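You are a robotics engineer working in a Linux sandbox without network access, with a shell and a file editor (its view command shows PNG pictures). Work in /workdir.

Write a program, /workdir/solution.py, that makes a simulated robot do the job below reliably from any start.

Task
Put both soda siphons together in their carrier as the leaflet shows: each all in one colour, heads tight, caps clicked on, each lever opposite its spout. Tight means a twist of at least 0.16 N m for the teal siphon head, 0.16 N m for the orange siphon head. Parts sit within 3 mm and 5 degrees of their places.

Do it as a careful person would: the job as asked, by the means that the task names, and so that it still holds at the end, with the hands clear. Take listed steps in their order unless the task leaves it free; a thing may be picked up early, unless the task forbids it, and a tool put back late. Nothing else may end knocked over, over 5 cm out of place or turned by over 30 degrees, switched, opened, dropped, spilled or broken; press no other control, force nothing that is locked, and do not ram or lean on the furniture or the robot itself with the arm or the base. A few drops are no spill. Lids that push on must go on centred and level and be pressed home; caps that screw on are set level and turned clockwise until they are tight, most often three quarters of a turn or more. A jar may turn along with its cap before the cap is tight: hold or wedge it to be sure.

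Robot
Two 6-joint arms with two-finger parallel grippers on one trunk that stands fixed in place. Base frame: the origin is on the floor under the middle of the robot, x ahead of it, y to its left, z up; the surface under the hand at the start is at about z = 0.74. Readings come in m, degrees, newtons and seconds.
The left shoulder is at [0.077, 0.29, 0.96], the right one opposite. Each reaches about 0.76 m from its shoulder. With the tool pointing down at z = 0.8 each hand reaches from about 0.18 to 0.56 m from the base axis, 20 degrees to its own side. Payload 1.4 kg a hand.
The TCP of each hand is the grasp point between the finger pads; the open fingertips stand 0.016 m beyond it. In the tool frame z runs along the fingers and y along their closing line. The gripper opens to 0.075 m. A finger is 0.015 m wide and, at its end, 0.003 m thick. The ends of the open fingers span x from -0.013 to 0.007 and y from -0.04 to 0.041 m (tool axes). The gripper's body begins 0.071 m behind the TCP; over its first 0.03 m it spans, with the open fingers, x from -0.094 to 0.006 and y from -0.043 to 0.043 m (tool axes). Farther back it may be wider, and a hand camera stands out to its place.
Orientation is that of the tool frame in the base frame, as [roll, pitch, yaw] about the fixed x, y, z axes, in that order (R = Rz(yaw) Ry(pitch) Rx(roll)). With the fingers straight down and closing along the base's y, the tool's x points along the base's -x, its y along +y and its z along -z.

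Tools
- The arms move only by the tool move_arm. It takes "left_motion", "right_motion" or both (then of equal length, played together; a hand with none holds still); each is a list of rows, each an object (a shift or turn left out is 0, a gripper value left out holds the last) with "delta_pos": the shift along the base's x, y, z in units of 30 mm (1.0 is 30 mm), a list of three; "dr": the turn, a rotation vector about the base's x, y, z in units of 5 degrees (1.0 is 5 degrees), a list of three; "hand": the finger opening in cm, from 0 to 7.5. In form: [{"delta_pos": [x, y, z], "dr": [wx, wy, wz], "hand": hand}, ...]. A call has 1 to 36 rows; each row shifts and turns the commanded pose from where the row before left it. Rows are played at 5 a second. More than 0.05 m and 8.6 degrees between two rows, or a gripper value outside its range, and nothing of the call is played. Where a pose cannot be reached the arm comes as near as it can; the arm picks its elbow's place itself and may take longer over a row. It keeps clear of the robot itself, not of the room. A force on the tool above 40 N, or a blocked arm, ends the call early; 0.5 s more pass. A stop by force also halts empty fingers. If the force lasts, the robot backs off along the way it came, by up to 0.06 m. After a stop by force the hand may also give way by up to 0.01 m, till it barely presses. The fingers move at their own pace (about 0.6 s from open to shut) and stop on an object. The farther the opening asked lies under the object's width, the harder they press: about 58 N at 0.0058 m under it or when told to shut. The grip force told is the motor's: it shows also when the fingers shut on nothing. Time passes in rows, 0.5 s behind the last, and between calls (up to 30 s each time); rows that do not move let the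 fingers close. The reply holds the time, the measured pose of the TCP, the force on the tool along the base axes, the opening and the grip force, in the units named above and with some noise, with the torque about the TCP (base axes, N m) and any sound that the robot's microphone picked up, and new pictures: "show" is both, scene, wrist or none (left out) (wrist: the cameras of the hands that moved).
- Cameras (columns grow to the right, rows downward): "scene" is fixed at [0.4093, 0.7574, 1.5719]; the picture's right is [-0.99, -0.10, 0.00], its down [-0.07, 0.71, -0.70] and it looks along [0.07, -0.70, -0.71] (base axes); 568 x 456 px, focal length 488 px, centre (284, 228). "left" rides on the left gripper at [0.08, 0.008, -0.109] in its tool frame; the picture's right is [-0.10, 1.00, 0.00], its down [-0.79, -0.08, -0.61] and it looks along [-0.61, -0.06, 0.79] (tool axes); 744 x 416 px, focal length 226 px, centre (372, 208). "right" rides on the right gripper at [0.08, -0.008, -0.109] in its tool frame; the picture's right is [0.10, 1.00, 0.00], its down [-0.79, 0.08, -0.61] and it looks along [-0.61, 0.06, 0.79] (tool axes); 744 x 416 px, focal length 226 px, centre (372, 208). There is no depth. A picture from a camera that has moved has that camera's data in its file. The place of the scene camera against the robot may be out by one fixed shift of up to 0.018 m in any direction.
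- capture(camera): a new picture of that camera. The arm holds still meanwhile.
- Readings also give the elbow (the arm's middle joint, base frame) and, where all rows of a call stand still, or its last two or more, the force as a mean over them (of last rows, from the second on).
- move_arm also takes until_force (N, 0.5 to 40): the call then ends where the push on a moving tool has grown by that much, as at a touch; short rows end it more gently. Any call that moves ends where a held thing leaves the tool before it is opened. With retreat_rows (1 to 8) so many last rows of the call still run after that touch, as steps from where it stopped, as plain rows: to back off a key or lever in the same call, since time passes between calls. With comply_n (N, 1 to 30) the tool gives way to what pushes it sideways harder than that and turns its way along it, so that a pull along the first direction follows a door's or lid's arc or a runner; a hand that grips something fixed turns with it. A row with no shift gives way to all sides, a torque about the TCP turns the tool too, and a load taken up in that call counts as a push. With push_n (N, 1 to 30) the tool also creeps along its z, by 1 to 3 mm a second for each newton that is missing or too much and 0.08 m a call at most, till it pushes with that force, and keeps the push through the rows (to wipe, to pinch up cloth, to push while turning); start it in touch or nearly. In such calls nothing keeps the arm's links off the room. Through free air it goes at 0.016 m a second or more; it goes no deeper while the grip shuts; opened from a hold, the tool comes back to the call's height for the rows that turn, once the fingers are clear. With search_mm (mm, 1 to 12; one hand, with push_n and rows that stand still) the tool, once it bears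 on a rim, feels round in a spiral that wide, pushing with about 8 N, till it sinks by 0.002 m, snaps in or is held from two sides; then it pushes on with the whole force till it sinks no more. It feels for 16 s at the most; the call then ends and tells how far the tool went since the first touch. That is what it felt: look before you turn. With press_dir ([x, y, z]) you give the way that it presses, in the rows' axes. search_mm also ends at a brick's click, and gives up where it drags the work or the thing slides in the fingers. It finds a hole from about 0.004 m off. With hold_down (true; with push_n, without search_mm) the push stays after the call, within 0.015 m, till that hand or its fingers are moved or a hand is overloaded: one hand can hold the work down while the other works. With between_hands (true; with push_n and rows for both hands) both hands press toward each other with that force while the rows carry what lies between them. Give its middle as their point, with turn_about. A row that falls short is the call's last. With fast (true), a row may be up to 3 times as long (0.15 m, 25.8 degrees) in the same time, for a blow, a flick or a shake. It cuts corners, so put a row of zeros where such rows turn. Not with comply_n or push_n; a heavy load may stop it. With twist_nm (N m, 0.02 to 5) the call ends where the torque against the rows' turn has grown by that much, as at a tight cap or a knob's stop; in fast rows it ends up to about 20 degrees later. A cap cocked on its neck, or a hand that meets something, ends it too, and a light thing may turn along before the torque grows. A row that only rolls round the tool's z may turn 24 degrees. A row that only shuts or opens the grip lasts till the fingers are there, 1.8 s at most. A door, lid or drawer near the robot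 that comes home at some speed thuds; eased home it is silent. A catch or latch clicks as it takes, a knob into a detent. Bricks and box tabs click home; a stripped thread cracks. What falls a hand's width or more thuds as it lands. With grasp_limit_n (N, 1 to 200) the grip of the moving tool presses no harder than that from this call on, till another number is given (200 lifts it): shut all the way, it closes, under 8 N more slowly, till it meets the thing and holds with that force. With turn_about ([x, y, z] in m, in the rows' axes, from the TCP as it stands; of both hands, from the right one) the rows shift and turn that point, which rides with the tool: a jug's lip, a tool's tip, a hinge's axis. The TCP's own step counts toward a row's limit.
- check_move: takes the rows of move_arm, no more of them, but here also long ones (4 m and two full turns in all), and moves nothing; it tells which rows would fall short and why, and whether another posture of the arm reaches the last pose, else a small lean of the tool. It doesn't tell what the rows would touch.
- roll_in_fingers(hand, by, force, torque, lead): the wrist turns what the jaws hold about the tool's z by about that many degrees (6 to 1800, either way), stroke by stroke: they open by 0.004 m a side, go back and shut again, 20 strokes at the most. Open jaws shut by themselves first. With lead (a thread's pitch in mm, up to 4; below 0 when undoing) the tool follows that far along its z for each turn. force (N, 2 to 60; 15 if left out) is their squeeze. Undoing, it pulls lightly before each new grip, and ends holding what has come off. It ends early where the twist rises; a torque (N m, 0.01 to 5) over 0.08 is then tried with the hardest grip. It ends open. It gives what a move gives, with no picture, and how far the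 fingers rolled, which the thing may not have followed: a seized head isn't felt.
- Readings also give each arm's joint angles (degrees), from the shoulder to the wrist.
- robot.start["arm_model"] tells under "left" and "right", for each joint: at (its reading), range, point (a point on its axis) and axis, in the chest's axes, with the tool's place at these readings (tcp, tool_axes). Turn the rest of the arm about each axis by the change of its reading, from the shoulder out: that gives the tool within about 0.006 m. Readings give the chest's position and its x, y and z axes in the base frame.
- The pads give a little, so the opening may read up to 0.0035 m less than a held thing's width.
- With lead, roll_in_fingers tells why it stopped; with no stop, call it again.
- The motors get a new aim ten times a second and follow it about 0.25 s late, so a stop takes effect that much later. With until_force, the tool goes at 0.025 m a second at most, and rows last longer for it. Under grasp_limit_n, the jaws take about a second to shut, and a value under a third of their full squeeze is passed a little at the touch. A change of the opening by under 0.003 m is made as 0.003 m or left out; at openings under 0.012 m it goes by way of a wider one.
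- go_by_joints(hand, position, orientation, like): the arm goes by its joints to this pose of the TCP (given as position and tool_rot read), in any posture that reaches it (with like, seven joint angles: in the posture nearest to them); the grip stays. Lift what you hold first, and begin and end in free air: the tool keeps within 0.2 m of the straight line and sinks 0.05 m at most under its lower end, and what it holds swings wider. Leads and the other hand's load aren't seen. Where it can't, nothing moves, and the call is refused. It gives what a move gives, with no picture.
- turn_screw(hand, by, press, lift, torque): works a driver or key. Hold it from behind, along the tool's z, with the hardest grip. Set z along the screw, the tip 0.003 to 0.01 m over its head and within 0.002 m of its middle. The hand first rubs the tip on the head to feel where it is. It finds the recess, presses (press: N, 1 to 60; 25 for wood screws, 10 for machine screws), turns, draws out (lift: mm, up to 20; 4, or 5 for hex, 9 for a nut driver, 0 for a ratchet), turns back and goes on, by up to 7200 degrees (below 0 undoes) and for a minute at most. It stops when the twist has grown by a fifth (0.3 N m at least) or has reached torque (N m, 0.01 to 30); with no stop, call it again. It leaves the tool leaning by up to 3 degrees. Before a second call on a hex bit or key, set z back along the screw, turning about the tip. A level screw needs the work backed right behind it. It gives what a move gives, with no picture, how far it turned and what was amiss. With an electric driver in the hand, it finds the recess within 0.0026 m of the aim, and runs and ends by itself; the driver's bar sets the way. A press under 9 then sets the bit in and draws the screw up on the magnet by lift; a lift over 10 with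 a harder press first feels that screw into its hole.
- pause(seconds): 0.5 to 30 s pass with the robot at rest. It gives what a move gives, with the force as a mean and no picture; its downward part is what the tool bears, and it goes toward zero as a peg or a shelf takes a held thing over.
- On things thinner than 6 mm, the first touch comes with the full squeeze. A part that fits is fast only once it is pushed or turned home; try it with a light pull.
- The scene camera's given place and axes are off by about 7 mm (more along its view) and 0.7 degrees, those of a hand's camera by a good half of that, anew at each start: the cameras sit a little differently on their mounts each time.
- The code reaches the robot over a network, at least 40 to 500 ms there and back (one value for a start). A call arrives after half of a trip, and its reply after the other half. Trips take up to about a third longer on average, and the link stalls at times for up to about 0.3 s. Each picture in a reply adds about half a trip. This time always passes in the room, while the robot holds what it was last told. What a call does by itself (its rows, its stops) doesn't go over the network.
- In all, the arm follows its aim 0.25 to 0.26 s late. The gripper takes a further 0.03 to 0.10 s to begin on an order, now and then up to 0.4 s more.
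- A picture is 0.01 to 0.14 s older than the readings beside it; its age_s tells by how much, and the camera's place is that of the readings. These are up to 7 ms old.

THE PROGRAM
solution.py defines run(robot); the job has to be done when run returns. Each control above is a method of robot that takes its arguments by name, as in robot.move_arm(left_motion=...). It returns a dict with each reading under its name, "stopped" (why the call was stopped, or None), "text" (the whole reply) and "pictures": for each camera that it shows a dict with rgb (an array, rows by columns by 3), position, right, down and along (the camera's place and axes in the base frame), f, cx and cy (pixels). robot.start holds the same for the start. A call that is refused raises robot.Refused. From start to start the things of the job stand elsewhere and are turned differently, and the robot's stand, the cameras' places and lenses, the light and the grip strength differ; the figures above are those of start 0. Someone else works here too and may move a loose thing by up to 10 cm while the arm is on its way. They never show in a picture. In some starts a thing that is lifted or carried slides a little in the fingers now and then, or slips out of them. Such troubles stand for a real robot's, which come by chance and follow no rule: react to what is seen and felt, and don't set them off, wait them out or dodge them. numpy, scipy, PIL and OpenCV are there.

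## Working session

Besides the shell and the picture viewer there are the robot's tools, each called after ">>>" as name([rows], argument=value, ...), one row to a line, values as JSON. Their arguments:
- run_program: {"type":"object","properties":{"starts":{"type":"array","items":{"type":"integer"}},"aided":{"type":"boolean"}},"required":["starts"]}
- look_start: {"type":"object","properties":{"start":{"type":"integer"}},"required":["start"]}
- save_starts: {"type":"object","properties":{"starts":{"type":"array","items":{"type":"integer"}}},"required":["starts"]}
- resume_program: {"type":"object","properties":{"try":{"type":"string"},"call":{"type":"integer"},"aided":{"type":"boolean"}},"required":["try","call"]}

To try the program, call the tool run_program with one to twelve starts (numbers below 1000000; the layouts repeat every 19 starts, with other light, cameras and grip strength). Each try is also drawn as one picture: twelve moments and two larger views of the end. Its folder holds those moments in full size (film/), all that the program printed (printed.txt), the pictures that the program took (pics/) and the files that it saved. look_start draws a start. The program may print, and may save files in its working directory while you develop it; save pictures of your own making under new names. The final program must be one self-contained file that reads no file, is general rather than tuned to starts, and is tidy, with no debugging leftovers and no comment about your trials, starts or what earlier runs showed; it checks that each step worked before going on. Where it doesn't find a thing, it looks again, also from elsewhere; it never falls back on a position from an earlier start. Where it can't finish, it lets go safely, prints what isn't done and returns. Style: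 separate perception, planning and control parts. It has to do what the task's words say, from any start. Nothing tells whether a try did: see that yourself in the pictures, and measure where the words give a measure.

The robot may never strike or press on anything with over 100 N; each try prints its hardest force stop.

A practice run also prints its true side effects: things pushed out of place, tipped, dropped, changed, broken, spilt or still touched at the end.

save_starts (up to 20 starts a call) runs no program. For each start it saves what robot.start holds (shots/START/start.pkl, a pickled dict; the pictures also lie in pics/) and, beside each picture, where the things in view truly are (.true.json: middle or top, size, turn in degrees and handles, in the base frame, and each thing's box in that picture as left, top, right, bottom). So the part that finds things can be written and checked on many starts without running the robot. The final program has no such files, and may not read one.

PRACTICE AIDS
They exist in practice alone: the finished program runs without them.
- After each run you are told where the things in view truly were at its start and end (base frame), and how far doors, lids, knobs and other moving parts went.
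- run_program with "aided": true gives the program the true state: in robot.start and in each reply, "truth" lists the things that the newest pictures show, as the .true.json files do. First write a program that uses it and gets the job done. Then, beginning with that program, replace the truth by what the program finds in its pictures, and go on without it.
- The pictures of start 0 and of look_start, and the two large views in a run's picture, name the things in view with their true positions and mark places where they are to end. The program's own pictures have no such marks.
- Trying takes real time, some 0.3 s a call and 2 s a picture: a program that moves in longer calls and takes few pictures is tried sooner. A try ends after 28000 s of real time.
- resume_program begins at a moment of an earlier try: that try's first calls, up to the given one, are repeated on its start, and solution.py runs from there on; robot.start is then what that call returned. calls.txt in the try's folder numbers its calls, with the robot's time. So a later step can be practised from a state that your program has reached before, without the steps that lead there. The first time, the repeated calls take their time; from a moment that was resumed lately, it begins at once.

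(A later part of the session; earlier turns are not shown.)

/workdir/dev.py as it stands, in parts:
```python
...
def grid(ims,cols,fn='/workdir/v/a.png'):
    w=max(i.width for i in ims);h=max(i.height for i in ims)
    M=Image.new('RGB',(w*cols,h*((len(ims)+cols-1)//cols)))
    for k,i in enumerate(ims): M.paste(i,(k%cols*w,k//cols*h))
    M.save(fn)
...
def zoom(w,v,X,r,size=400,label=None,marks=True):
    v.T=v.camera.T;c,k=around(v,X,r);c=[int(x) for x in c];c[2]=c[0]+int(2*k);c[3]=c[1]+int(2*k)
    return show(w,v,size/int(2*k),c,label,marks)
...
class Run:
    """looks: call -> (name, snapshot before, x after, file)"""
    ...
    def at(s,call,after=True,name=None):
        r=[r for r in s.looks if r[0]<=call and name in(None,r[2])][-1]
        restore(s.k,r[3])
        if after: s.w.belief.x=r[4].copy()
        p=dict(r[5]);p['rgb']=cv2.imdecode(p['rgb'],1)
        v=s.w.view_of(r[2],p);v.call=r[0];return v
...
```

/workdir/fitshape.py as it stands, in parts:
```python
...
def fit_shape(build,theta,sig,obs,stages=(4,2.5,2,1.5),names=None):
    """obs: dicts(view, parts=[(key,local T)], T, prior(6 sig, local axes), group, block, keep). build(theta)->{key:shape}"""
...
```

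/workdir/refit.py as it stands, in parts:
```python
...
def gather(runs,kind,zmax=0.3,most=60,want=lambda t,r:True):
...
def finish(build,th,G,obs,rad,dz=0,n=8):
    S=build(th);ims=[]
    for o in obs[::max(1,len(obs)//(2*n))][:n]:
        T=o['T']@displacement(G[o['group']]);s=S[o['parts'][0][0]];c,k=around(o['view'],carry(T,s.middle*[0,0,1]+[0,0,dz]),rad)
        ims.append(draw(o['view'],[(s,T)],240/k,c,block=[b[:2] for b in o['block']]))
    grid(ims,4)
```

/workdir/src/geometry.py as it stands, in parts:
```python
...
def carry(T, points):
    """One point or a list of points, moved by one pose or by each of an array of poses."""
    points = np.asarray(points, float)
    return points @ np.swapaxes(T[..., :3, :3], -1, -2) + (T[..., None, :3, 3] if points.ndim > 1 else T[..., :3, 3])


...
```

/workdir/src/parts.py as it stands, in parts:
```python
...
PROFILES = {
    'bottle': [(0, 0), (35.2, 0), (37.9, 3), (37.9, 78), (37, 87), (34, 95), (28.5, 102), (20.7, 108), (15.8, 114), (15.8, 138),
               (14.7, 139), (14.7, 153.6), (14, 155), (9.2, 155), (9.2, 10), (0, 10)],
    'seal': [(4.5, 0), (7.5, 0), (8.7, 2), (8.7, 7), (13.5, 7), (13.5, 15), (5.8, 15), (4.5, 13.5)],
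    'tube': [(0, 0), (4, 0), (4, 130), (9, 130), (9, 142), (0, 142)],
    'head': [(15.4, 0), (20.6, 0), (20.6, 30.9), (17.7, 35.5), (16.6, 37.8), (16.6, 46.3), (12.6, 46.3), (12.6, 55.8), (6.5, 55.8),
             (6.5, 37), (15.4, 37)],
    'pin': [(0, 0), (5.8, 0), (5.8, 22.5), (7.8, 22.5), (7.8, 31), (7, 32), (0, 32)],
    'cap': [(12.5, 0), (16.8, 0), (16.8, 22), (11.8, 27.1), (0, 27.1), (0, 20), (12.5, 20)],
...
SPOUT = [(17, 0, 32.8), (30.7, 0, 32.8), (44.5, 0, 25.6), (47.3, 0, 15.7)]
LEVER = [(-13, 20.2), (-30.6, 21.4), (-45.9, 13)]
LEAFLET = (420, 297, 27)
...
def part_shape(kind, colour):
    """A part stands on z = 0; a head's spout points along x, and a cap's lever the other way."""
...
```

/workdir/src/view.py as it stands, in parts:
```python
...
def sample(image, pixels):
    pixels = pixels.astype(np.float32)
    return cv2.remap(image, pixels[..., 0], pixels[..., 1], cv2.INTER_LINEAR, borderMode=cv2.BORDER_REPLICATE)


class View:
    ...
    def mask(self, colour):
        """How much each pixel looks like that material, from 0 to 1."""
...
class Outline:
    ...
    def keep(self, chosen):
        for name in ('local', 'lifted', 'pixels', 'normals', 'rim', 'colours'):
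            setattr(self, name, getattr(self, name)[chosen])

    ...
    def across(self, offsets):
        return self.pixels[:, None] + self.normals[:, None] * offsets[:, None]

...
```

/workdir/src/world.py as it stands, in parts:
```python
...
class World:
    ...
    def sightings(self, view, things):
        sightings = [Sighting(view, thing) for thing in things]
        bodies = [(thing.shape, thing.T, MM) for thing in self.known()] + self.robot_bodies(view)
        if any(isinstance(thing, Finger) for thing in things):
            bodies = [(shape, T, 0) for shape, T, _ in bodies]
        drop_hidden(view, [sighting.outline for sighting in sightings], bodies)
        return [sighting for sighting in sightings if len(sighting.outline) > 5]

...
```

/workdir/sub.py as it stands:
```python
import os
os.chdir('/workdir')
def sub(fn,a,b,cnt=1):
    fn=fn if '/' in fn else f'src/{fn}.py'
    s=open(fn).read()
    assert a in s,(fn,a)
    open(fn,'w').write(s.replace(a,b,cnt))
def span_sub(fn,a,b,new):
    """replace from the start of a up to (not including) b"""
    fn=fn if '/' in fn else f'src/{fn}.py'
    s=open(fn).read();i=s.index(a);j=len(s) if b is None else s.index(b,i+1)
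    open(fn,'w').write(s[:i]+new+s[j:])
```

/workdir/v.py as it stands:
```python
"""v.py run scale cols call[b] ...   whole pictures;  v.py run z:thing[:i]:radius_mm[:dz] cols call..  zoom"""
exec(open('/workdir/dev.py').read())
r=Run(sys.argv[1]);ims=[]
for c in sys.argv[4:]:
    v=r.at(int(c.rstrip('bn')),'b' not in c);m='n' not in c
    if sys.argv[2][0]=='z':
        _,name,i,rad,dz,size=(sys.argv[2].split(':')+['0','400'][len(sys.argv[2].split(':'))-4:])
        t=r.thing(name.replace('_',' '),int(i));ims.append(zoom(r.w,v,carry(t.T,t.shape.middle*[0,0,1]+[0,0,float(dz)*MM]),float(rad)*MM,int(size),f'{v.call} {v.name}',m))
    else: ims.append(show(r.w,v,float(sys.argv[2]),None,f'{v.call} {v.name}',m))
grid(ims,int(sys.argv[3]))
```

```bash
cd /workdir; cut -c1-220 runs/024_start0/log.txt | grep -v "0.545, -0.345"; python3 v.py 023 z:teal_head:0:50:25:460 3 414n 415n 415 561n 562n 562 575n 576n 576
```

```text
 576  993.8 RESUMED 023_start0 576 snapshot of 576 [array([-0. , -0. , -0.3, -0. , -0.2, -0. ]), array([ 0.1,  0.1, -0.2,  0.1, -0.2,  0.1])]
 577  996.2 fingers (0, 50) 32.8
 577  996.2 PRESS 3
 579  997.8 look left cam 0.8mm 0.14deg wcarrier:140/99 tbottle:151/99 obottle:126/99 bstand:171/99 wtube:112/99 thead:216/98 tcap:119/99 bpin:42/86^1.0
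 579  997.8 OFFSET [-1.3 -0.5  3.4 -1.2  0.8 -1.0] +- [0.2 0.4 0.2 0.2 0.3 0.3]
 579  997.8 TRUTH teal siphon bottle [0.549, 0.084, 0.83] yaw 156.0 tilt 1 [0.752, 0.908] {}
 579  997.8 TRUTH brass valve pin [0.549, 0.085, 0.949] yaw 109.0 tilt 1 [0.933, 0.966] {}
 579  997.8 TRUTH teal siphon head [0.55, 0.069, 0.926] yaw 6.0 tilt 1 [0.897, 0.954] {}
 579  997.8 TRUTH teal lever cap [0.547, 0.1, 0.961] yaw 5.0 tilt 2 [0.946, 0.976] {}
 579  997.8 PRESS 6
 581  999.9 look left cam 0.4mm 0.04deg wcarrier:142/99 tbottle:161/98 obottle:116/99 bstand:170/99 wtube:108/99 thead:213/99 tcap:120/99 bpin:44/98
 581  999.9 OFFSET [-0.4  0.2  2.0 -0.9  0.8 -1.2] +- [0.2 0.4 0.2 0.2 0.3 0.3]
 581  999.9 TRUTH teal siphon bottle [0.55, 0.083, 0.83] yaw 156.0 tilt 0 [0.752, 0.908] {}
 581  999.9 TRUTH brass valve pin [0.55, 0.084, 0.949] yaw 109.0 tilt 0 [0.933, 0.965] {}
 581  999.9 TRUTH teal siphon head [0.551, 0.069, 0.925] yaw 6.0 tilt 0 [0.897, 0.954] {}
 581  999.9 TRUTH teal lever cap [0.548, 0.099, 0.96] yaw 5.0 tilt 2 [0.945, 0.975] {}
 581  999.9 PRESS 10
 583 1002.4 look left cam 0.2mm 0.01deg wcarrier:142/99 tbottle:170/98 obottle:113/98 bstand:168/99 wtube:110/99 thead:219/99 tcap:117/99 bpin:45/86
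 583 1002.4 OFFSET [-0.1  0.3  1.6 -0.8  0.5 -1.3] +- [0.2 0.5 0.2 0.2 0.3 0.2]
 583 1002.4 TRUTH teal siphon bottle [0.55, 0.083, 0.83] yaw 156.0 tilt 0 [0.752, 0.907] {}
 583 1002.4 TRUTH brass valve pin [0.55, 0.084, 0.949] yaw 109.0 tilt 0 [0.933, 0.965] {}
 583 1002.4 TRUTH teal siphon head [0.551, 0.068, 0.925] yaw 6.0 tilt 0 [0.897, 0.953] {}
 583 1002.4 TRUTH teal lever cap [0.549, 0.098, 0.959] yaw 5.0 tilt 2 [0.944, 0.974] {}
 583 1002.4 PRESS 14
 585 1005.1 look left cam 0.1mm 0.03deg wcarrier:139/99 tbottle:166/98 obottle:110/98 bstand:170/99 wtube:110/99 thead:220/99 tcap:117/99 ocap:26/99 bpin:45/98
 585 1005.1 OFFSET [ 0.3  0.3  1.4 -0.8  0.2 -1.5] +- [0.2 0.5 0.2 0.2 0.3 0.2]
 585 1005.1 TRUTH teal siphon bottle [0.55, 0.083, 0.829] yaw 156.0 tilt 0 [0.752, 0.907] {}
 585 1005.1 TRUTH brass valve pin [0.55, 0.083, 0.949] yaw 109.0 tilt 0 [0.933, 0.965] {}
 585 1005.1 TRUTH teal siphon head [0.551, 0.068, 0.925] yaw 6.0 tilt 0 [0.897, 0.953] {}
 585 1005.1 TRUTH teal lever cap [0.549, 0.098, 0.959] yaw 5.0 tilt 2 [0.944, 0.974] {}
 585 1005.1 PRESS 18
 586 1008.2   TEXT ['heard: snap']
 587 1008.2 look left cam 0.4mm 0.04deg wcarrier:138/77 tbottle:170/98 obottle:114/86 bstand:172/99 wtube:110/99 thead:216/99 tcap:74/99 bpin:44/96
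 587 1008.2 OFFSET [ 1.2  0.6  0.1 -0.4 -0.9 -1.6] +- [0.2 0.5 0.2 0.2 0.3 0.2]
 587 1008.2 TRUTH teal siphon bottle [0.55, 0.083, 0.83] yaw 156.0 tilt 0 [0.752, 0.907] {}
 587 1008.2 TRUTH brass valve pin [0.551, 0.083, 0.949] yaw 109.0 tilt 0 [0.933, 0.965] {}
 587 1008.2 TRUTH teal siphon head [0.552, 0.067, 0.925] yaw 6.0 tilt 0 [0.897, 0.953] {}
 587 1008.2 TRUTH teal lever cap [0.549, 0.097, 0.958] yaw 5.0 tilt 0 [0.943, 0.972] {}
 587 1008.2 PRESS 23
 589 1011.8 look left cam 0.3mm 0.04deg wcarrier:138/99 tbottle:163/98 obottle:114/98 bstand:172/99 wtube:110/99 thead:224/99 tcap:97/97 ocap:26/99 bpin:45/96
 589 1011.8 OFFSET [ 0.7  0.5  0.1 -0.3 -1.1 -1.6] +- [0.2 0.5 0.2 0.2 0.3 0.2]
 589 1011.8 TRUTH teal siphon bottle [0.55, 0.083, 0.83] yaw 156.0 tilt 0 [0.752, 0.907] {}
 589 1011.8 TRUTH brass valve pin [0.551, 0.083, 0.949] yaw 109.0 tilt 0 [0.933, 0.965] {}
 589 1011.8 TRUTH teal siphon head [0.552, 0.068, 0.925] yaw 6.0 tilt 0 [0.897, 0.953] {}
 589 1011.8 TRUTH teal lever cap [0.549, 0.098, 0.957] yaw 5.0 tilt 0 [0.944, 0.971] {}
 590 1011.8 look right cam 0.4mm 0.04deg tbottle:79/65 obottle:40/99 thead:147/75 MISSED:teal cap
 590 1011.8 MARK pressed
 591 1013.5 fingers (0.0488,) 48.8
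 592 1015.7 run left 5 rows miss [ 0.  -0.5  0.6 -0.3  0.   0.1] [-0.8  0.4  1.7 -0.1 -0.2  0.1]
 593 1015.7 look left cam 0.8mm 0.12deg wcarrier:143/99 tbottle:59/85 obottle:117/99 bstand:197/99 wtube:108/99 thead:193/96 tcap:163/97^1.5 ocap:30/99 bpin:42/97
 594 1015.7 look right cam 0.2mm 0.01deg tbottle:79/65 obottle:39/99 thead:151/75 tcap:124/86
 594 1015.7 OFFSET [-0.5  0.2  0.1 -0.2 -1.1 -1.7] +- [0.1 0.2 0.1 0.2 0.2 0.2]
 594 1015.7 TRUTH teal siphon bottle [0.55, 0.083, 0.829] yaw 156.0 tilt 0 [0.752, 0.907] {}
 594 1015.7 TRUTH brass valve pin [0.55, 0.083, 0.949] yaw 109.0 tilt 0 [0.933, 0.965] {}
 594 1015.7 TRUTH teal siphon head [0.551, 0.068, 0.925] yaw 6.0 tilt 0 [0.897, 0.953] {}
 594 1015.7 TRUTH teal lever cap [0.549, 0.098, 0.957] yaw 5.0 tilt 0 [0.943, 0.971] {}
 594 1015.7 MARK released
```

View /workdir/v/a.png

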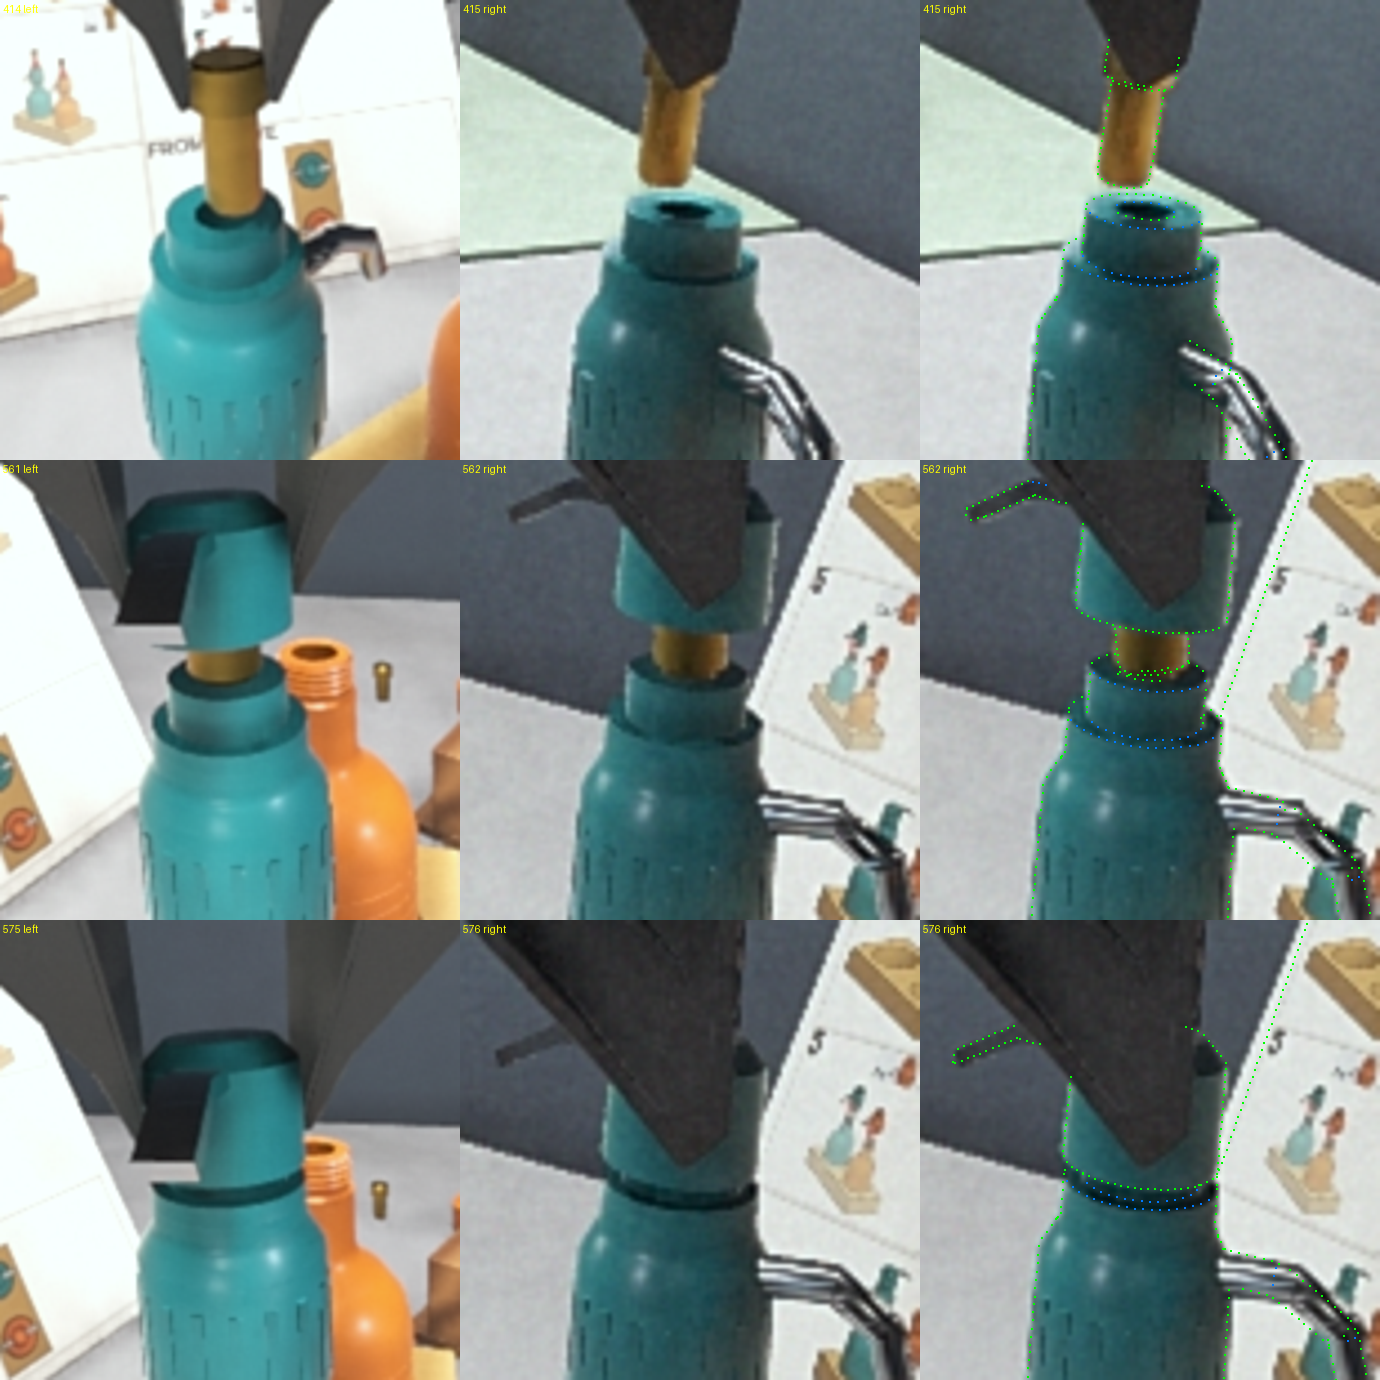

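```bash
cd /workdir
cat dev.py refit.py fitshape.py t13.py t7.py
```

```text
import pickle,sys,json,os,time,glob
for _n in 'geometry shapes parts view world find plan control job'.split():
    exec(compile(open(f'/workdir/src/{_n}.py').read(),f'/workdir/src/{_n}.py','exec'))
_s=open('/workdir/src/debug.py').read()
exec(_s[_s.index('def mmdeg'):_s.index('class Spy')])
from PIL import Image,ImageDraw
np.set_printoptions(precision=2,suppress=True,linewidth=170)
def draw(view,items,sc=2,crop=None,rot=True,block=(),label=None,count=400):
    im=Image.fromarray(np.clip(view.rgb,0,255).astype(np.uint8))
    l,t,r,b=[int(v) for v in (crop if crop is not None else (0,0,*view.size))]
    im=im.crop((l,t,r,b)).resize((int((r-l)*sc),int((b-t)*sc)),Image.BICUBIC);d=ImageDraw.Draw(im)
    os_=[Outline(view,s,T,count=count) for s,T in items]
    if os_: drop_hidden(view,os_,[(s,T,0) for s,T in list(items)+list(block)])
    for o in os_:
        for u,rim in zip(o.pixels,o.rim):
            x,y=(u+0.5-[l,t])*sc
            d.rectangle((x-.5,y-.5,x+.5,y+.5),fill=(0,255,0) if rim else (0,120,255))
    im=im.rotate(180) if rot else im
    if label is not None: ImageDraw.Draw(im).text((3,3),str(label),fill=(255,255,0))
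    return im
def grid(ims,cols,fn='/workdir/v/a.png'):
    w=max(i.width for i in ims);h=max(i.height for i in ims)
    M=Image.new('RGB',(w*cols,h*((len(ims)+cols-1)//cols)))
    for k,i in enumerate(ims): M.paste(i,(k%cols*w,k//cols*h))
    M.save(fn)
def around(view,X,r):
    u,z=view.project(np.array(X));k=r*view.f/z
    return (u[0]-k,u[1]-k,u[0]+k,u[1]+k),k
def loadpic(png):
    j=json.load(open(png[:-4]+'.json'));j['rgb']=np.array(Image.open(png).convert('RGB'));return j
def truth_poses(tr):
    out=[]
    for t in tr:
        n=t['name'].split();kind=n[-1];col=n[0] if n[0] in('teal','orange') else None
        c=np.array(t['centre']);yaw=t['yaw']*DEG
        if kind=='leaflet': T=pose([c[0],c[1],TABLE])@turn('z',yaw+math.pi/2)@shift(x=-0.0965)
        elif kind=='carrier': T=pose([c[0],c[1],TABLE])@turn('z',yaw+math.pi/2)
        elif kind=='cap': T=pose([c[0],c[1],TABLE])@turn('z',yaw-math.pi/2)@shift(x=0.015)
        elif kind=='head': T=pose(c)@turn('z',yaw-math.pi/2)@turn('y',math.pi/2)@turn('z',70*DEG)@shift(-0.0155,0,-0.028)
        else: T=pose([c[0],c[1],t['foot_top_z'][0]])@turn('z',yaw)
        out.append((kind,col,T))
    return out
def seed(w,tr,sig=1.0):
    for kind,col,T in truth_poses(tr):
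        t=next(t for t in w.things if t.kind==kind and not t.found and col in(None,t.colour))
        t.reset(T,Thing.SLIDES*sig*(6 if kind in('head','cap') else 1),Thing.SLIDES)
def show(w,v,sc=1,crop=None,label=None,marks=True):
    v.T=v.camera.T
    return draw(v,[(t.shape,t.T) for t in w.known()] if marks else [],sc,crop,v.name!='scene',[(s,T) for s,T,m in w.robot_bodies(v)],label)
def zoom(w,v,X,r,size=400,label=None,marks=True):
    v.T=v.camera.T;c,k=around(v,X,r);c=[int(x) for x in c];c[2]=c[0]+int(2*k);c[3]=c[1]+int(2*k)
    return show(w,v,size/int(2*k),c,label,marks)
class Stub:
    Refused=ValueError
    def __init__(s,start): s.start=start
class Run:
    """looks: call -> (name, snapshot before, x after, file)"""
    def __init__(s,run):
        run=sorted(glob.glob(f'/workdir/runs/{run}*'))[0].split('/')[-1]
        s.name=run;s.R=list(records(run));s.k=Worker(Stub(s.R[0][2]));s.w=s.k.world
        s.looks=[r for r in s.R if r[1]=='look']
        s.calls={r[0]:r for r in s.R if r[1]=='call'}
    def at(s,call,after=True,name=None):
        r=[r for r in s.looks if r[0]<=call and name in(None,r[2])][-1]
        restore(s.k,r[3])
        if after: s.w.belief.x=r[4].copy()
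        p=dict(r[5]);p['rgb']=cv2.imdecode(p['rgb'],1)
        v=s.w.view_of(r[2],p);v.call=r[0];return v
    def thing(s,name,i=0): return [t for t in s.w.things if name in t.name][i]
exec(open('/workdir/fitshape.py').read())
def gather(runs,kind,zmax=0.3,most=60,want=lambda t,r:True):
    obs=[]
    for run in runs:
        r=Run(run);w=r.w;last={}
        for L in r.looks:
            if L[2]=='scene': continue
            v=r.at(L[0],name=L[2]);v.T=v.camera.T
            for t in w.known():
                if t.kind!=kind or not want(t,r): continue
                u,z=v.project(t.middle);rel=inverse(v.T)@t.T
                if not(v.shows(u,z,5) and z<zmax) or (t,L[2]) in last and norm(last[t,L[2]]-rel[:3,3])<0.01: continue
                last[t,L[2]]=rel[:3,3]
                B=[(o.shape,o.T,MM) for o in w.known() if o is not t]+w.robot_bodies(v)
                o=Outline(v,t.shape,t.T);n0=len(o);drop_hidden(v,[o],B)
                if len(o)>0.4*n0: obs.append(dict(view=v,T=t.T,parts=[(t.colour,np.eye(4))],prior=[1e-3]*3+[1*DEG]*3,group=len(obs),block=B,z=z))
    obs.sort(key=lambda o:o['z']);print(len(obs),'obs');return obs[:most]
def finish(build,th,G,obs,rad,dz=0,n=8):
    S=build(th);ims=[]
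    for o in obs[::max(1,len(obs)//(2*n))][:n]:
        T=o['T']@displacement(G[o['group']]);s=S[o['parts'][0][0]];c,k=around(o['view'],carry(T,s.middle*[0,0,1]+[0,0,dz]),rad)
        ims.append(draw(o['view'],[(s,T)],240/k,c,block=[b[:2] for b in o['block']]))
    grid(ims,4)
exec(open('/workdir/dev.py').read())
from scipy.spatial import cKDTree
def fit_shape(build,theta,sig,obs,stages=(4,2.5,2,1.5),names=None):
    """obs: dicts(view, parts=[(key,local T)], T, prior(6 sig, local axes), group, block, keep). build(theta)->{key:shape}"""
    theta=np.array(theta,float);t0=theta.copy();n=len(theta)
    groups=sorted({o['group'] for o in obs});G={g:np.zeros(6) for g in groups}
    for si,reach in enumerate(stages):
        S=build(theta);SP=[build(theta+np.eye(n)[k]*0.3) for k in range(n)] if si>0 else []
        rows=[]
        for o in obs:
            v=o['view'];B=o['T']@displacement(G[o['group']])
            items=[(S[k],B@L) for k,L in o['parts']]
            ols=[Outline(v,s,T,260) for s,T in items]
            drop_hidden(v,ols,[(s,T,0) for s,T in items]+o.get('block',[]))
            for (k,L),(s,T),ol in zip(o['parts'],items,ols):
                if 'keep' in o: ol.keep(o['keep'](ol))
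                if len(ol)<4: continue
                off,w=(ol.seek_colour if reach>5 else ol.seek_edge)(v,np.full(len(ol),reach))
                _,A=ol.slopes(v,T);D=np.zeros((len(ol),n))
                for j,sp in enumerate(SP):
                    o2=Outline(v,sp[k],T,900)
                    d,i=cKDTree(np.c_[o2.local*1000,o2.normals*3]).query(np.c_[ol.local*1000,ol.normals*3])
                    D[:,j]=((o2.pixels[i]-ol.pixels)*o2.normals[i]).sum(1)/0.3*(d<2.5)
                D[abs(D)<0.03]=0;D=D.clip(-6,6)
                rows.append((groups.index(o['group']),A@adjoint(B),D,off,w,o['prior']))
        N=n+6*len(groups);x=np.zeros(N)
        for it in range(5):
            H=np.zeros((N,N));g=np.zeros(N);H[range(n),range(n)]=1/np.array(sig)**2;g[:n]=(t0-theta)/np.array(sig)**2;done=set();res=[]
            for gi,A,D,off,w,pr in rows:
                idx=np.r_[0:n,n+6*gi:n+6*gi+6];M=np.c_[D,A];r=off-M@x[idx];ww=w/(1+(r/(reach/3))**2)**2/0.6**2
                H[np.ix_(idx,idx)]+=M.T@(M*ww[:,None]);g[idx]+=M.T@(ww*off);res.append(r[w>0])
                if gi not in done:
                    done.add(gi);k=idx[n:];H[k,k]+=1/np.array(pr)**2;g[k]-=G[groups[gi]]/np.array(pr)**2
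            x=np.linalg.solve(H+np.eye(N)*1e-9,g)
        theta+=x[:n]
        for gi,gg in enumerate(groups): G[gg]+=x[n+6*gi:n+6*gi+6]
        print('reach',reach,'res',np.median(abs(np.concatenate(res))).round(3),theta)
    print('sd',np.sqrt(np.diag(np.linalg.inv(H+np.eye(N)*1e-9))[:n]))
    return theta,G
def toolT(o,s): return pose(o[s+'_position'],Rotation.from_euler('xyz',o[s+'_tool_rot'],degrees=True).as_matrix())
exec(open('/workdir/refit.py').read())
obs=gather(['014','015'],'head',0.26)
def build(t):
    PROFILES['head']=[(t[0],0),(t[1],0),(t[1],t[2]),(t[3],35.5),(t[4],t[5]),(t[4],t[6]),(t[7],t[6]),(t[7],t[8]),(6.5,t[8]),(6.5,37),(t[0],37)]
    SPOUT[:]=[(17,0,t[9]),(t[10],0,t[9]),(t[11],0,t[12]),(t[13],0,t[14])]
    return {c:part_shape('head',c) for c in('teal','orange')}
th,G=fit_shape(build,[15.4,20.6,30.6,17.6,16.4,39,46.3,12,56,32.6,31,43.6,26,47.7,16],[.5,.5,3,1,.5,2,1,.5,.7,1,2,2,2,1,1],obs,(3,2.5,2,2,1.5))
finish(build,th,G,obs,0.05,0.0)
exec(open('/workdir/dev.py').read())
SEAT={'seal':(.148,.035),'tube':(.033,.15),'head':(.138,.06),'pin':(.1715,.045),'cap':(.188,.04)}
for k in map(int,sys.argv[1:]):
    st=pickle.load(open(f'shots/{k}/start.pkl','rb'));t0=time.time()
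    TR={}
    for n in('scene','left','right'):
        for t in json.load(open(f'shots/{k}/pics/000_{n}.true.json'))['things']: TR[t['name'],tuple(t['centre'])]=t
    w=World(st);seed(w,TR.values())
    if not w.leaflet.found:
        V=[w.view_of(n,st['pictures'][n]) for n in w.cameras]
        for v in V: w.remember(v)
        w.leaflet.reset(Finder(w,V).leaflet_pose(),np.zeros(6),Thing.SLIDES)
    out=[]
    for group in (w.bottles,w.seals,w.tubes,w.heads,w.pins,w.caps):
        if group[0].kind in('seal','tube','pin'): group.sort(key=lambda t:-t.T[1,3])
        for i,part in enumerate(group):
            B=w.carrier.T@shift(0,POCKET_Y*(1-2*i),POCKET_FLOOR)
            h,rise=SEAT.get(part.kind,(0,.06))
            G=B@shift(z=h)@turn('z',math.pi)
            goals=G[None] if part.kind=='cap' else G@turn('z',SPINS)
            if not part.found: out.append(f'{part.kind}?');part.reset(G,np.zeros(6),Thing.FIXED);continue
            rises=({'tube':.075,'bottle':.06}.get(part.kind,.045),rise)
            t1=time.time()
            T=Transfer(w,part,goals,rises,False);leg=T.best_leg()
            if leg is None or T.total>6: T=Transfer(w,part,goals,rises,True);leg=T.best_leg()
            if leg is None: out.append(f'{part.kind}:NONE!!');part.reset(G,np.zeros(6),Thing.FIXED);continue
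            legs=[T.leg(e) for e in T.chain]
            out.append(f'{part.kind}:'+''.join(l.hand.side[0].upper()+f'{math.degrees(math.acos(-l.grasp[2,2])):.0f}' for l in legs[::2])+f'({T.total:.1f}'+(f',{time.time()-t1:.0f}s)' if time.time()-t1>2 else ')'))
            part.reset(G,np.zeros(6),Thing.FIXED)
    print(k,f'{time.time()-t0:.0f}s',' '.join(out),flush=True)
```

```bash
cd /workdir && cat > t14.py <<'EOF'
exec(open('/workdir/refit.py').read())
obs=gather(['023'],'pin',0.22)
def build(t):
    PROFILES['pin']=[(0,0),(t[4],0),(t[0],t[5]),(t[0],t[1]),(t[2],t[1]),(t[2],t[3]),(t[6],32),(0,32)]
    return {'brass':part_shape('pin','brass')}
th,G=fit_shape(build,[5.8,20.5,7.8,31,5,1,7],[.4,2,.4,.5,.5,.5,.5],obs,(3,2.5,2,2,1.5))
finish(build,th,G,obs,0.026,0.0)
os.rename('v/a.png','v/b.png')
obs=gather(['023','024'],'cap',0.25)
def build(t):
    PROFILES['cap']=[(13,0),(t[0],0),(t[1],t[2]),(t[3],t[4]),(0,t[4]),(0,23),(13,23)]
    LEVER[:]=[(-13,t[5]),(t[6],t[7]),(t[8],t[9])]
    return {c:part_shape('cap',c) for c in('teal','orange')}
th,G=fit_shape(build,[16.8,16.8,22,11.8,27.1,20.2,-30.6,21.4,-45.9,13],[.5,.5,1,1,.4,1,1,1,1,1],obs,(3,2.5,2,2,1.5))
finish(build,th,G,obs,0.05,0.0)
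grid([Image.open('v/b.png'),Image.open('v/a.png')],1);Image.open('v/a.png').resize((1440,1440)).save('v/a.png')
EOF
python3 t14.py
```

```text
5 obs
reach 3 res 0.196 [ 5.8 20.5  7.8 31.   5.   1.   7. ]
reach 2.5 res 0.157 [ 5.74 21.69  7.79 30.95  4.98  1.37  7.15]
reach 2 res 0.135 [ 5.77 21.78  7.79 30.98  4.97  1.23  7.26]
reach 2 res 0.176 [ 5.76 21.41  7.79 30.92  5.31  1.29  7.4 ]
reach 1.5 res 0.156 [ 5.76 21.44  7.79 30.88  5.23  1.1   7.47]
sd [0.06 0.15 0.05 0.29 0.2  0.45 0.1 ]
9 obs
reach 3 res 0.209 [ 16.8  16.8  22.   11.8  27.1  20.2 -30.6  21.4 -45.9  13. ]
reach 2.5 res 0.171 [ 16.69  16.71  22.17  11.87  27.17  20.04 -30.87  21.08 -45.83  12.37]
reach 2 res 0.15 [ 16.75  16.73  22.2   11.9   27.1   19.94 -30.76  21.05 -45.44  12.38]
reach 2 res 0.142 [ 16.75  16.72  22.18  11.91  27.1   20.02 -30.76  21.03 -45.43  12.37]
reach 1.5 res 0.131 [ 16.77  16.74  22.21  11.94  27.09  20.12 -30.71  21.12 -45.51  12.46]
sd [0.12 0.08 0.18 0.18 0.15 0.31 0.34 0.21 0.28 0.24]
```

View /workdir/v/a.png

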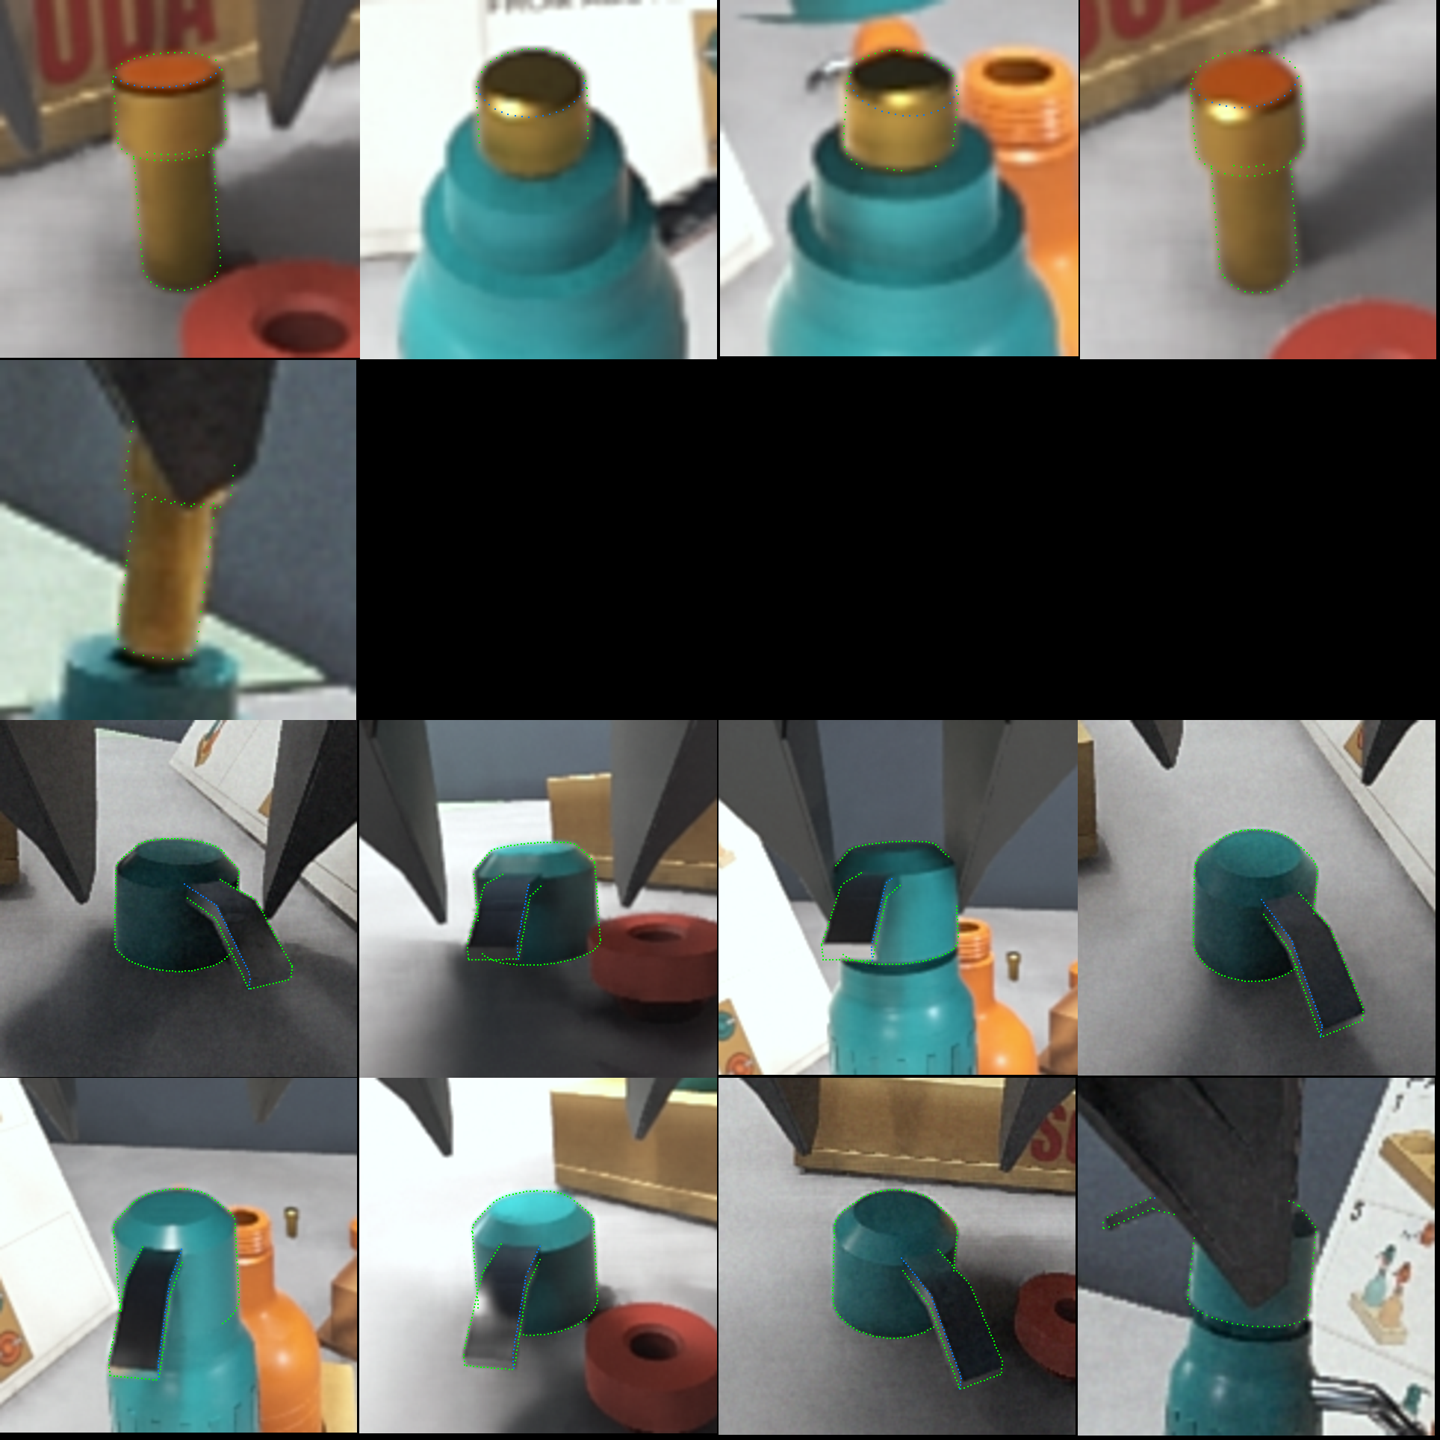

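```bash
cd /workdir && cat > /tmp/p.py <<'EOF'
exec(open('/workdir/sub.py').read())
span_sub('parts',"    'pin': [(0, 0)","}\nSPOUT","""    'pin': [(0, 0), (5.2, 0), (5.8, 1.1), (5.8, 21.4), (7.8, 21.4), (7.8, 30.9), (7.4, 32), (0, 32)],
    'cap': [(13, 0), (16.8, 0), (16.8, 22.2), (11.9, 27.1), (0, 27.1), (0, 23), (13, 23)],
""")
sub('parts',"LEVER = [(-13, 20.2), (-30.6, 21.4), (-45.9, 13)]","LEVER = [(-13, 20.1), (-30.7, 21.1), (-45.5, 12.5)]")
EOF
python3 /tmp/p.py; python3 v.py 023 1.0 2 451 565 549 555 415 513
```

```text
(no output)
```

View /workdir/v/a.png

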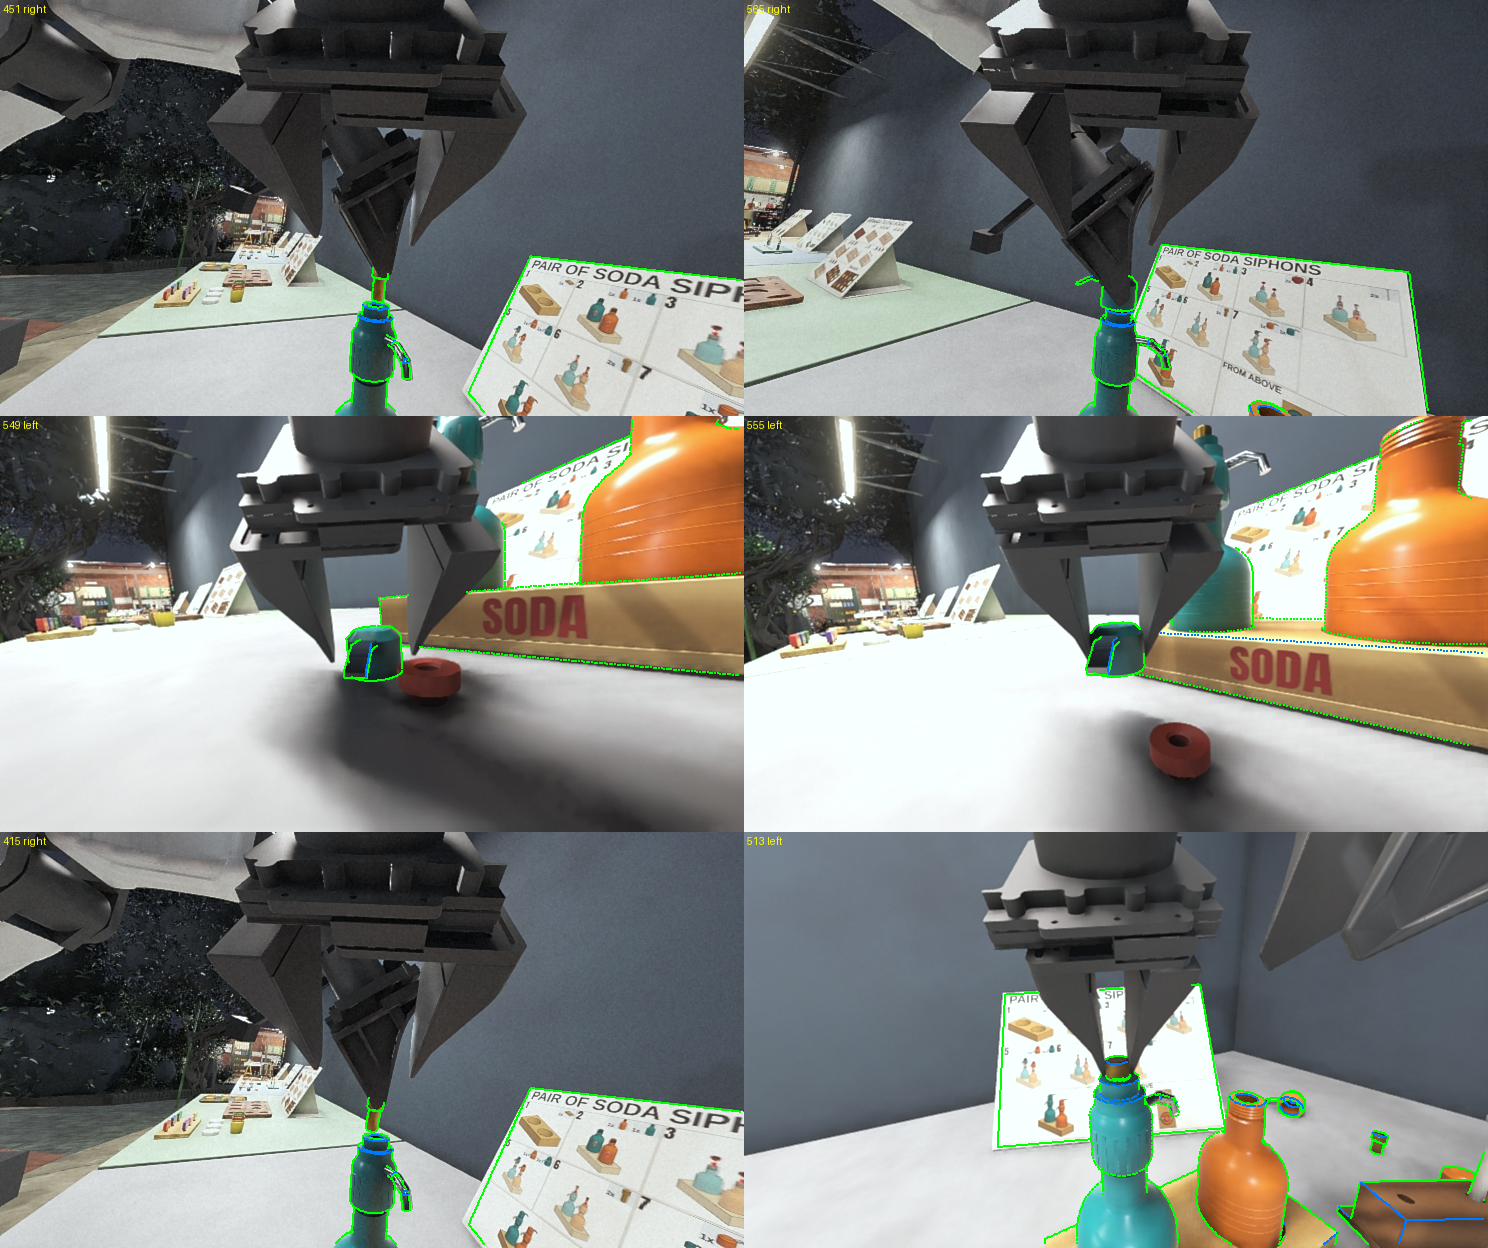

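```bash
cd /workdir && cat > t15.py <<'EOF'
exec(open('/workdir/dev.py').read())
r=Run('023');ims=[]
for c in (451,565,590):
    rr=r if c<580 else Run('024')
    v=rr.at(c);w=rr.w;t=w.bottles[0];v.T=v.camera.T
    print(c,v.balance)
    s=w.sightings(v,[t])[0];o=s.outline;o.keep(o.rim)
    offs=np.array([-12,-9,-6,-4,-2,-1,0,2.])
    for i in range(0,len(o),max(1,len(o)//8)):
        p=o.across(offs)[i:i+1]
        print(o.pixels[i].round(),'h',sample(v.hue,p)[0].round(),'s',(100*sample(v.sat,p)[0]).round(),'v',sample(v.val,p)[0].round())
    X=carry(w.heads[0].T,(0,0,0.02));ims+=[zoom(w,v,X,0.06,450,c,False)]
    v.rgb=v.mask('teal')[...,None]*np.ones(3)*255;ims+=[zoom(w,v,X,0.06,450,c,True)]
grid(ims[::2]+ims[1::2],3)
EOF
python3 t15.py
```

```text
451 [1.01 0.99 1.  ]
[401.  10.] h [185. 182. 181. 180. 179. 178. 175. 182.] s [61. 58. 50. 40. 28. 19. 11.  3.] v [127. 145. 164. 177. 186. 196. 206. 210.]
[355.  11.] h [160. 166. 162. 166. 177. 184. 188. 226.] s [24. 23. 17. 10.  7.  6.  5.  1.] v [ 76.  80.  94. 122. 167. 186. 200. 206.]
[400.  12.] h [185. 182. 181. 181. 179. 178. 175. 184.] s [60. 58. 47. 37. 25. 18. 10.  3.] v [126. 142. 166. 181. 194. 201. 208. 208.]
[391.  17.] h [183. 189. 187. 185. 186. 187. 187. 189.] s [42. 49. 50. 46. 40. 30. 16.  3.] v [ 77.  84.  89.  98. 107. 125. 163. 208.]
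[357.  12.] h [136. 149. 163. 168. 161. 159. 162. 186.] s [14. 17. 24. 23. 18. 12.  7.  3.] v [ 63.  68.  74.  80.  89. 113. 160. 204.]
[391.  27.] h [184. 185. 187. 186. 186. 185. 186. 192.] s [42. 46. 47. 45. 39. 27. 14.  4.] v [ 78.  85.  91.  99. 107. 123. 163. 209.]
[357.  22.] h [117. 152. 166. 167. 164. 161. 158. 181.] s [13. 19. 24. 23. 19. 12.  6.  2.] v [ 61.  69.  74.  82.  97. 124. 168. 206.]
[390.  37.] h [180. 181. 179. 181. 185. 186. 188. 188.] s [34. 37. 36. 43. 36. 21. 11.  3.] v [ 75.  78.  78.  61.  69. 104. 160. 210.]
[356.  34.] h [154. 162. 168. 170. 166. 164. 163. 183.] s [23. 22. 23. 25. 22. 13.  6.  2.] v [ 70.  69.  74.  73.  68.  99. 158. 201.]
565 [1.01 0.99 1.  ]
[406.   4.] h [180. 180. 180. 181. 182. 182. 181. 183.] s [35. 49. 54. 55. 48. 35. 19.  3.] v [156. 145. 145. 148. 150. 157. 176. 192.]
[399.  11.] h [184. 183. 183. 183. 181. 180. 182. 190.] s [57. 53. 48. 40. 29. 22. 14.  4.] v [122. 129. 145. 159. 173. 178. 186. 194.]
[353.   6.] h [142. 137. 123.  90.  71.  71.  75. 165.] s [14. 12. 10.  7.  7.  6.  4.  1.] v [ 64.  71.  92. 121. 150. 162. 173. 186.]
[358.   8.] h [171. 155. 127. 109.  85.  71.  66.  69.] s [20. 16. 12.  9.  6.  6.  5.  3.] v [ 63.  64.  63.  70.  94. 124. 159. 175.]
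[392.  17.] h [184. 186. 185. 184. 184. 184. 185. 172.] s [51. 53. 55. 55. 45. 32. 18.  4.] v [ 88.  99. 112. 121. 128. 145. 172. 191.]
[359.  14.] h [181. 167. 149. 139. 130. 115.  99. 180.] s [31. 23. 17. 14. 10.  7.  3.  1.] v [ 69.  64.  63.  64.  72.  88. 127. 185.]
[392.  26.] h [187. 186. 184. 186. 185. 184. 185. 200.] s [48. 50. 54. 53. 42. 29. 15.  3.] v [ 85.  92. 102. 114. 130. 149. 176. 190.]
[358.  24.] h [179. 163. 154. 141. 116.  82.  64. 160.] s [31. 21. 16. 16.  8.  6.  3.  1.] v [ 66.  63.  59.  63.  72.  86. 125. 187.]
[358.  26.] h [184. 178. 168. 154. 131. 115.  93. 169.] s [54. 46. 22. 15. 10.  6.  2.  1.] v [ 50.  42.  56.  67.  73.  87. 128. 188.]
590 [1.01 0.99 1.  ]
[401.   7.] h [183. 183. 181. 182. 182. 183. 183. 176.] s [53. 47. 47. 45. 38. 31. 21.  4.] v [130. 147. 149. 156. 168. 172. 180. 197.]
[400.   8.] h [183. 183. 182. 182. 181. 182. 182. 174.] s [53. 47. 47. 43. 35. 29. 19.  5.] v [132. 147. 149. 158. 170. 175. 182. 196.]
[357.   5.] h [172. 156. 132. 104.  72.  64.  65.  91.] s [23. 18. 14. 10.  7.  6.  5.  3.] v [ 68.  66.  69.  77. 116. 144. 167. 179.]
[392.  13.] h [185. 184. 186. 184. 183. 184. 184. 181.] s [54. 53. 55. 55. 48. 36. 22.  9.] v [ 93. 104. 114. 121. 129. 146. 175. 196.]
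[358.   9.] h [179. 170. 154. 137. 121. 110. 109. 169.] s [32. 24. 21. 18. 12.  9.  5.  1.] v [ 70.  67.  67.  69.  73.  87. 131. 194.]
[391.  22.] h [185. 186. 186. 186. 186. 186. 187. 193.] s [52. 50. 53. 53. 44. 31. 16.  3.] v [ 90. 103. 111. 120. 134. 152. 181. 197.]
[357.  18.] h [177. 169. 153. 152. 138. 138. 148. 192.] s [32. 24. 21. 19. 14. 10.  5.  1.] v [ 70.  66.  65.  68.  78.  97. 139. 190.]
[390.  31.] h [183. 184. 186. 186. 185. 184. 183. 190.] s [45. 47. 67. 60. 37. 25. 13.  2.] v [ 82.  80.  54.  66. 118. 145. 175. 195.]
[357.  28.] h [177. 174. 165. 153. 128. 119. 125. 220.] s [33. 25. 23. 25. 12.  7.  4.  1.] v [ 73.  68.  41.  28.  57.  91. 141. 191.]
```

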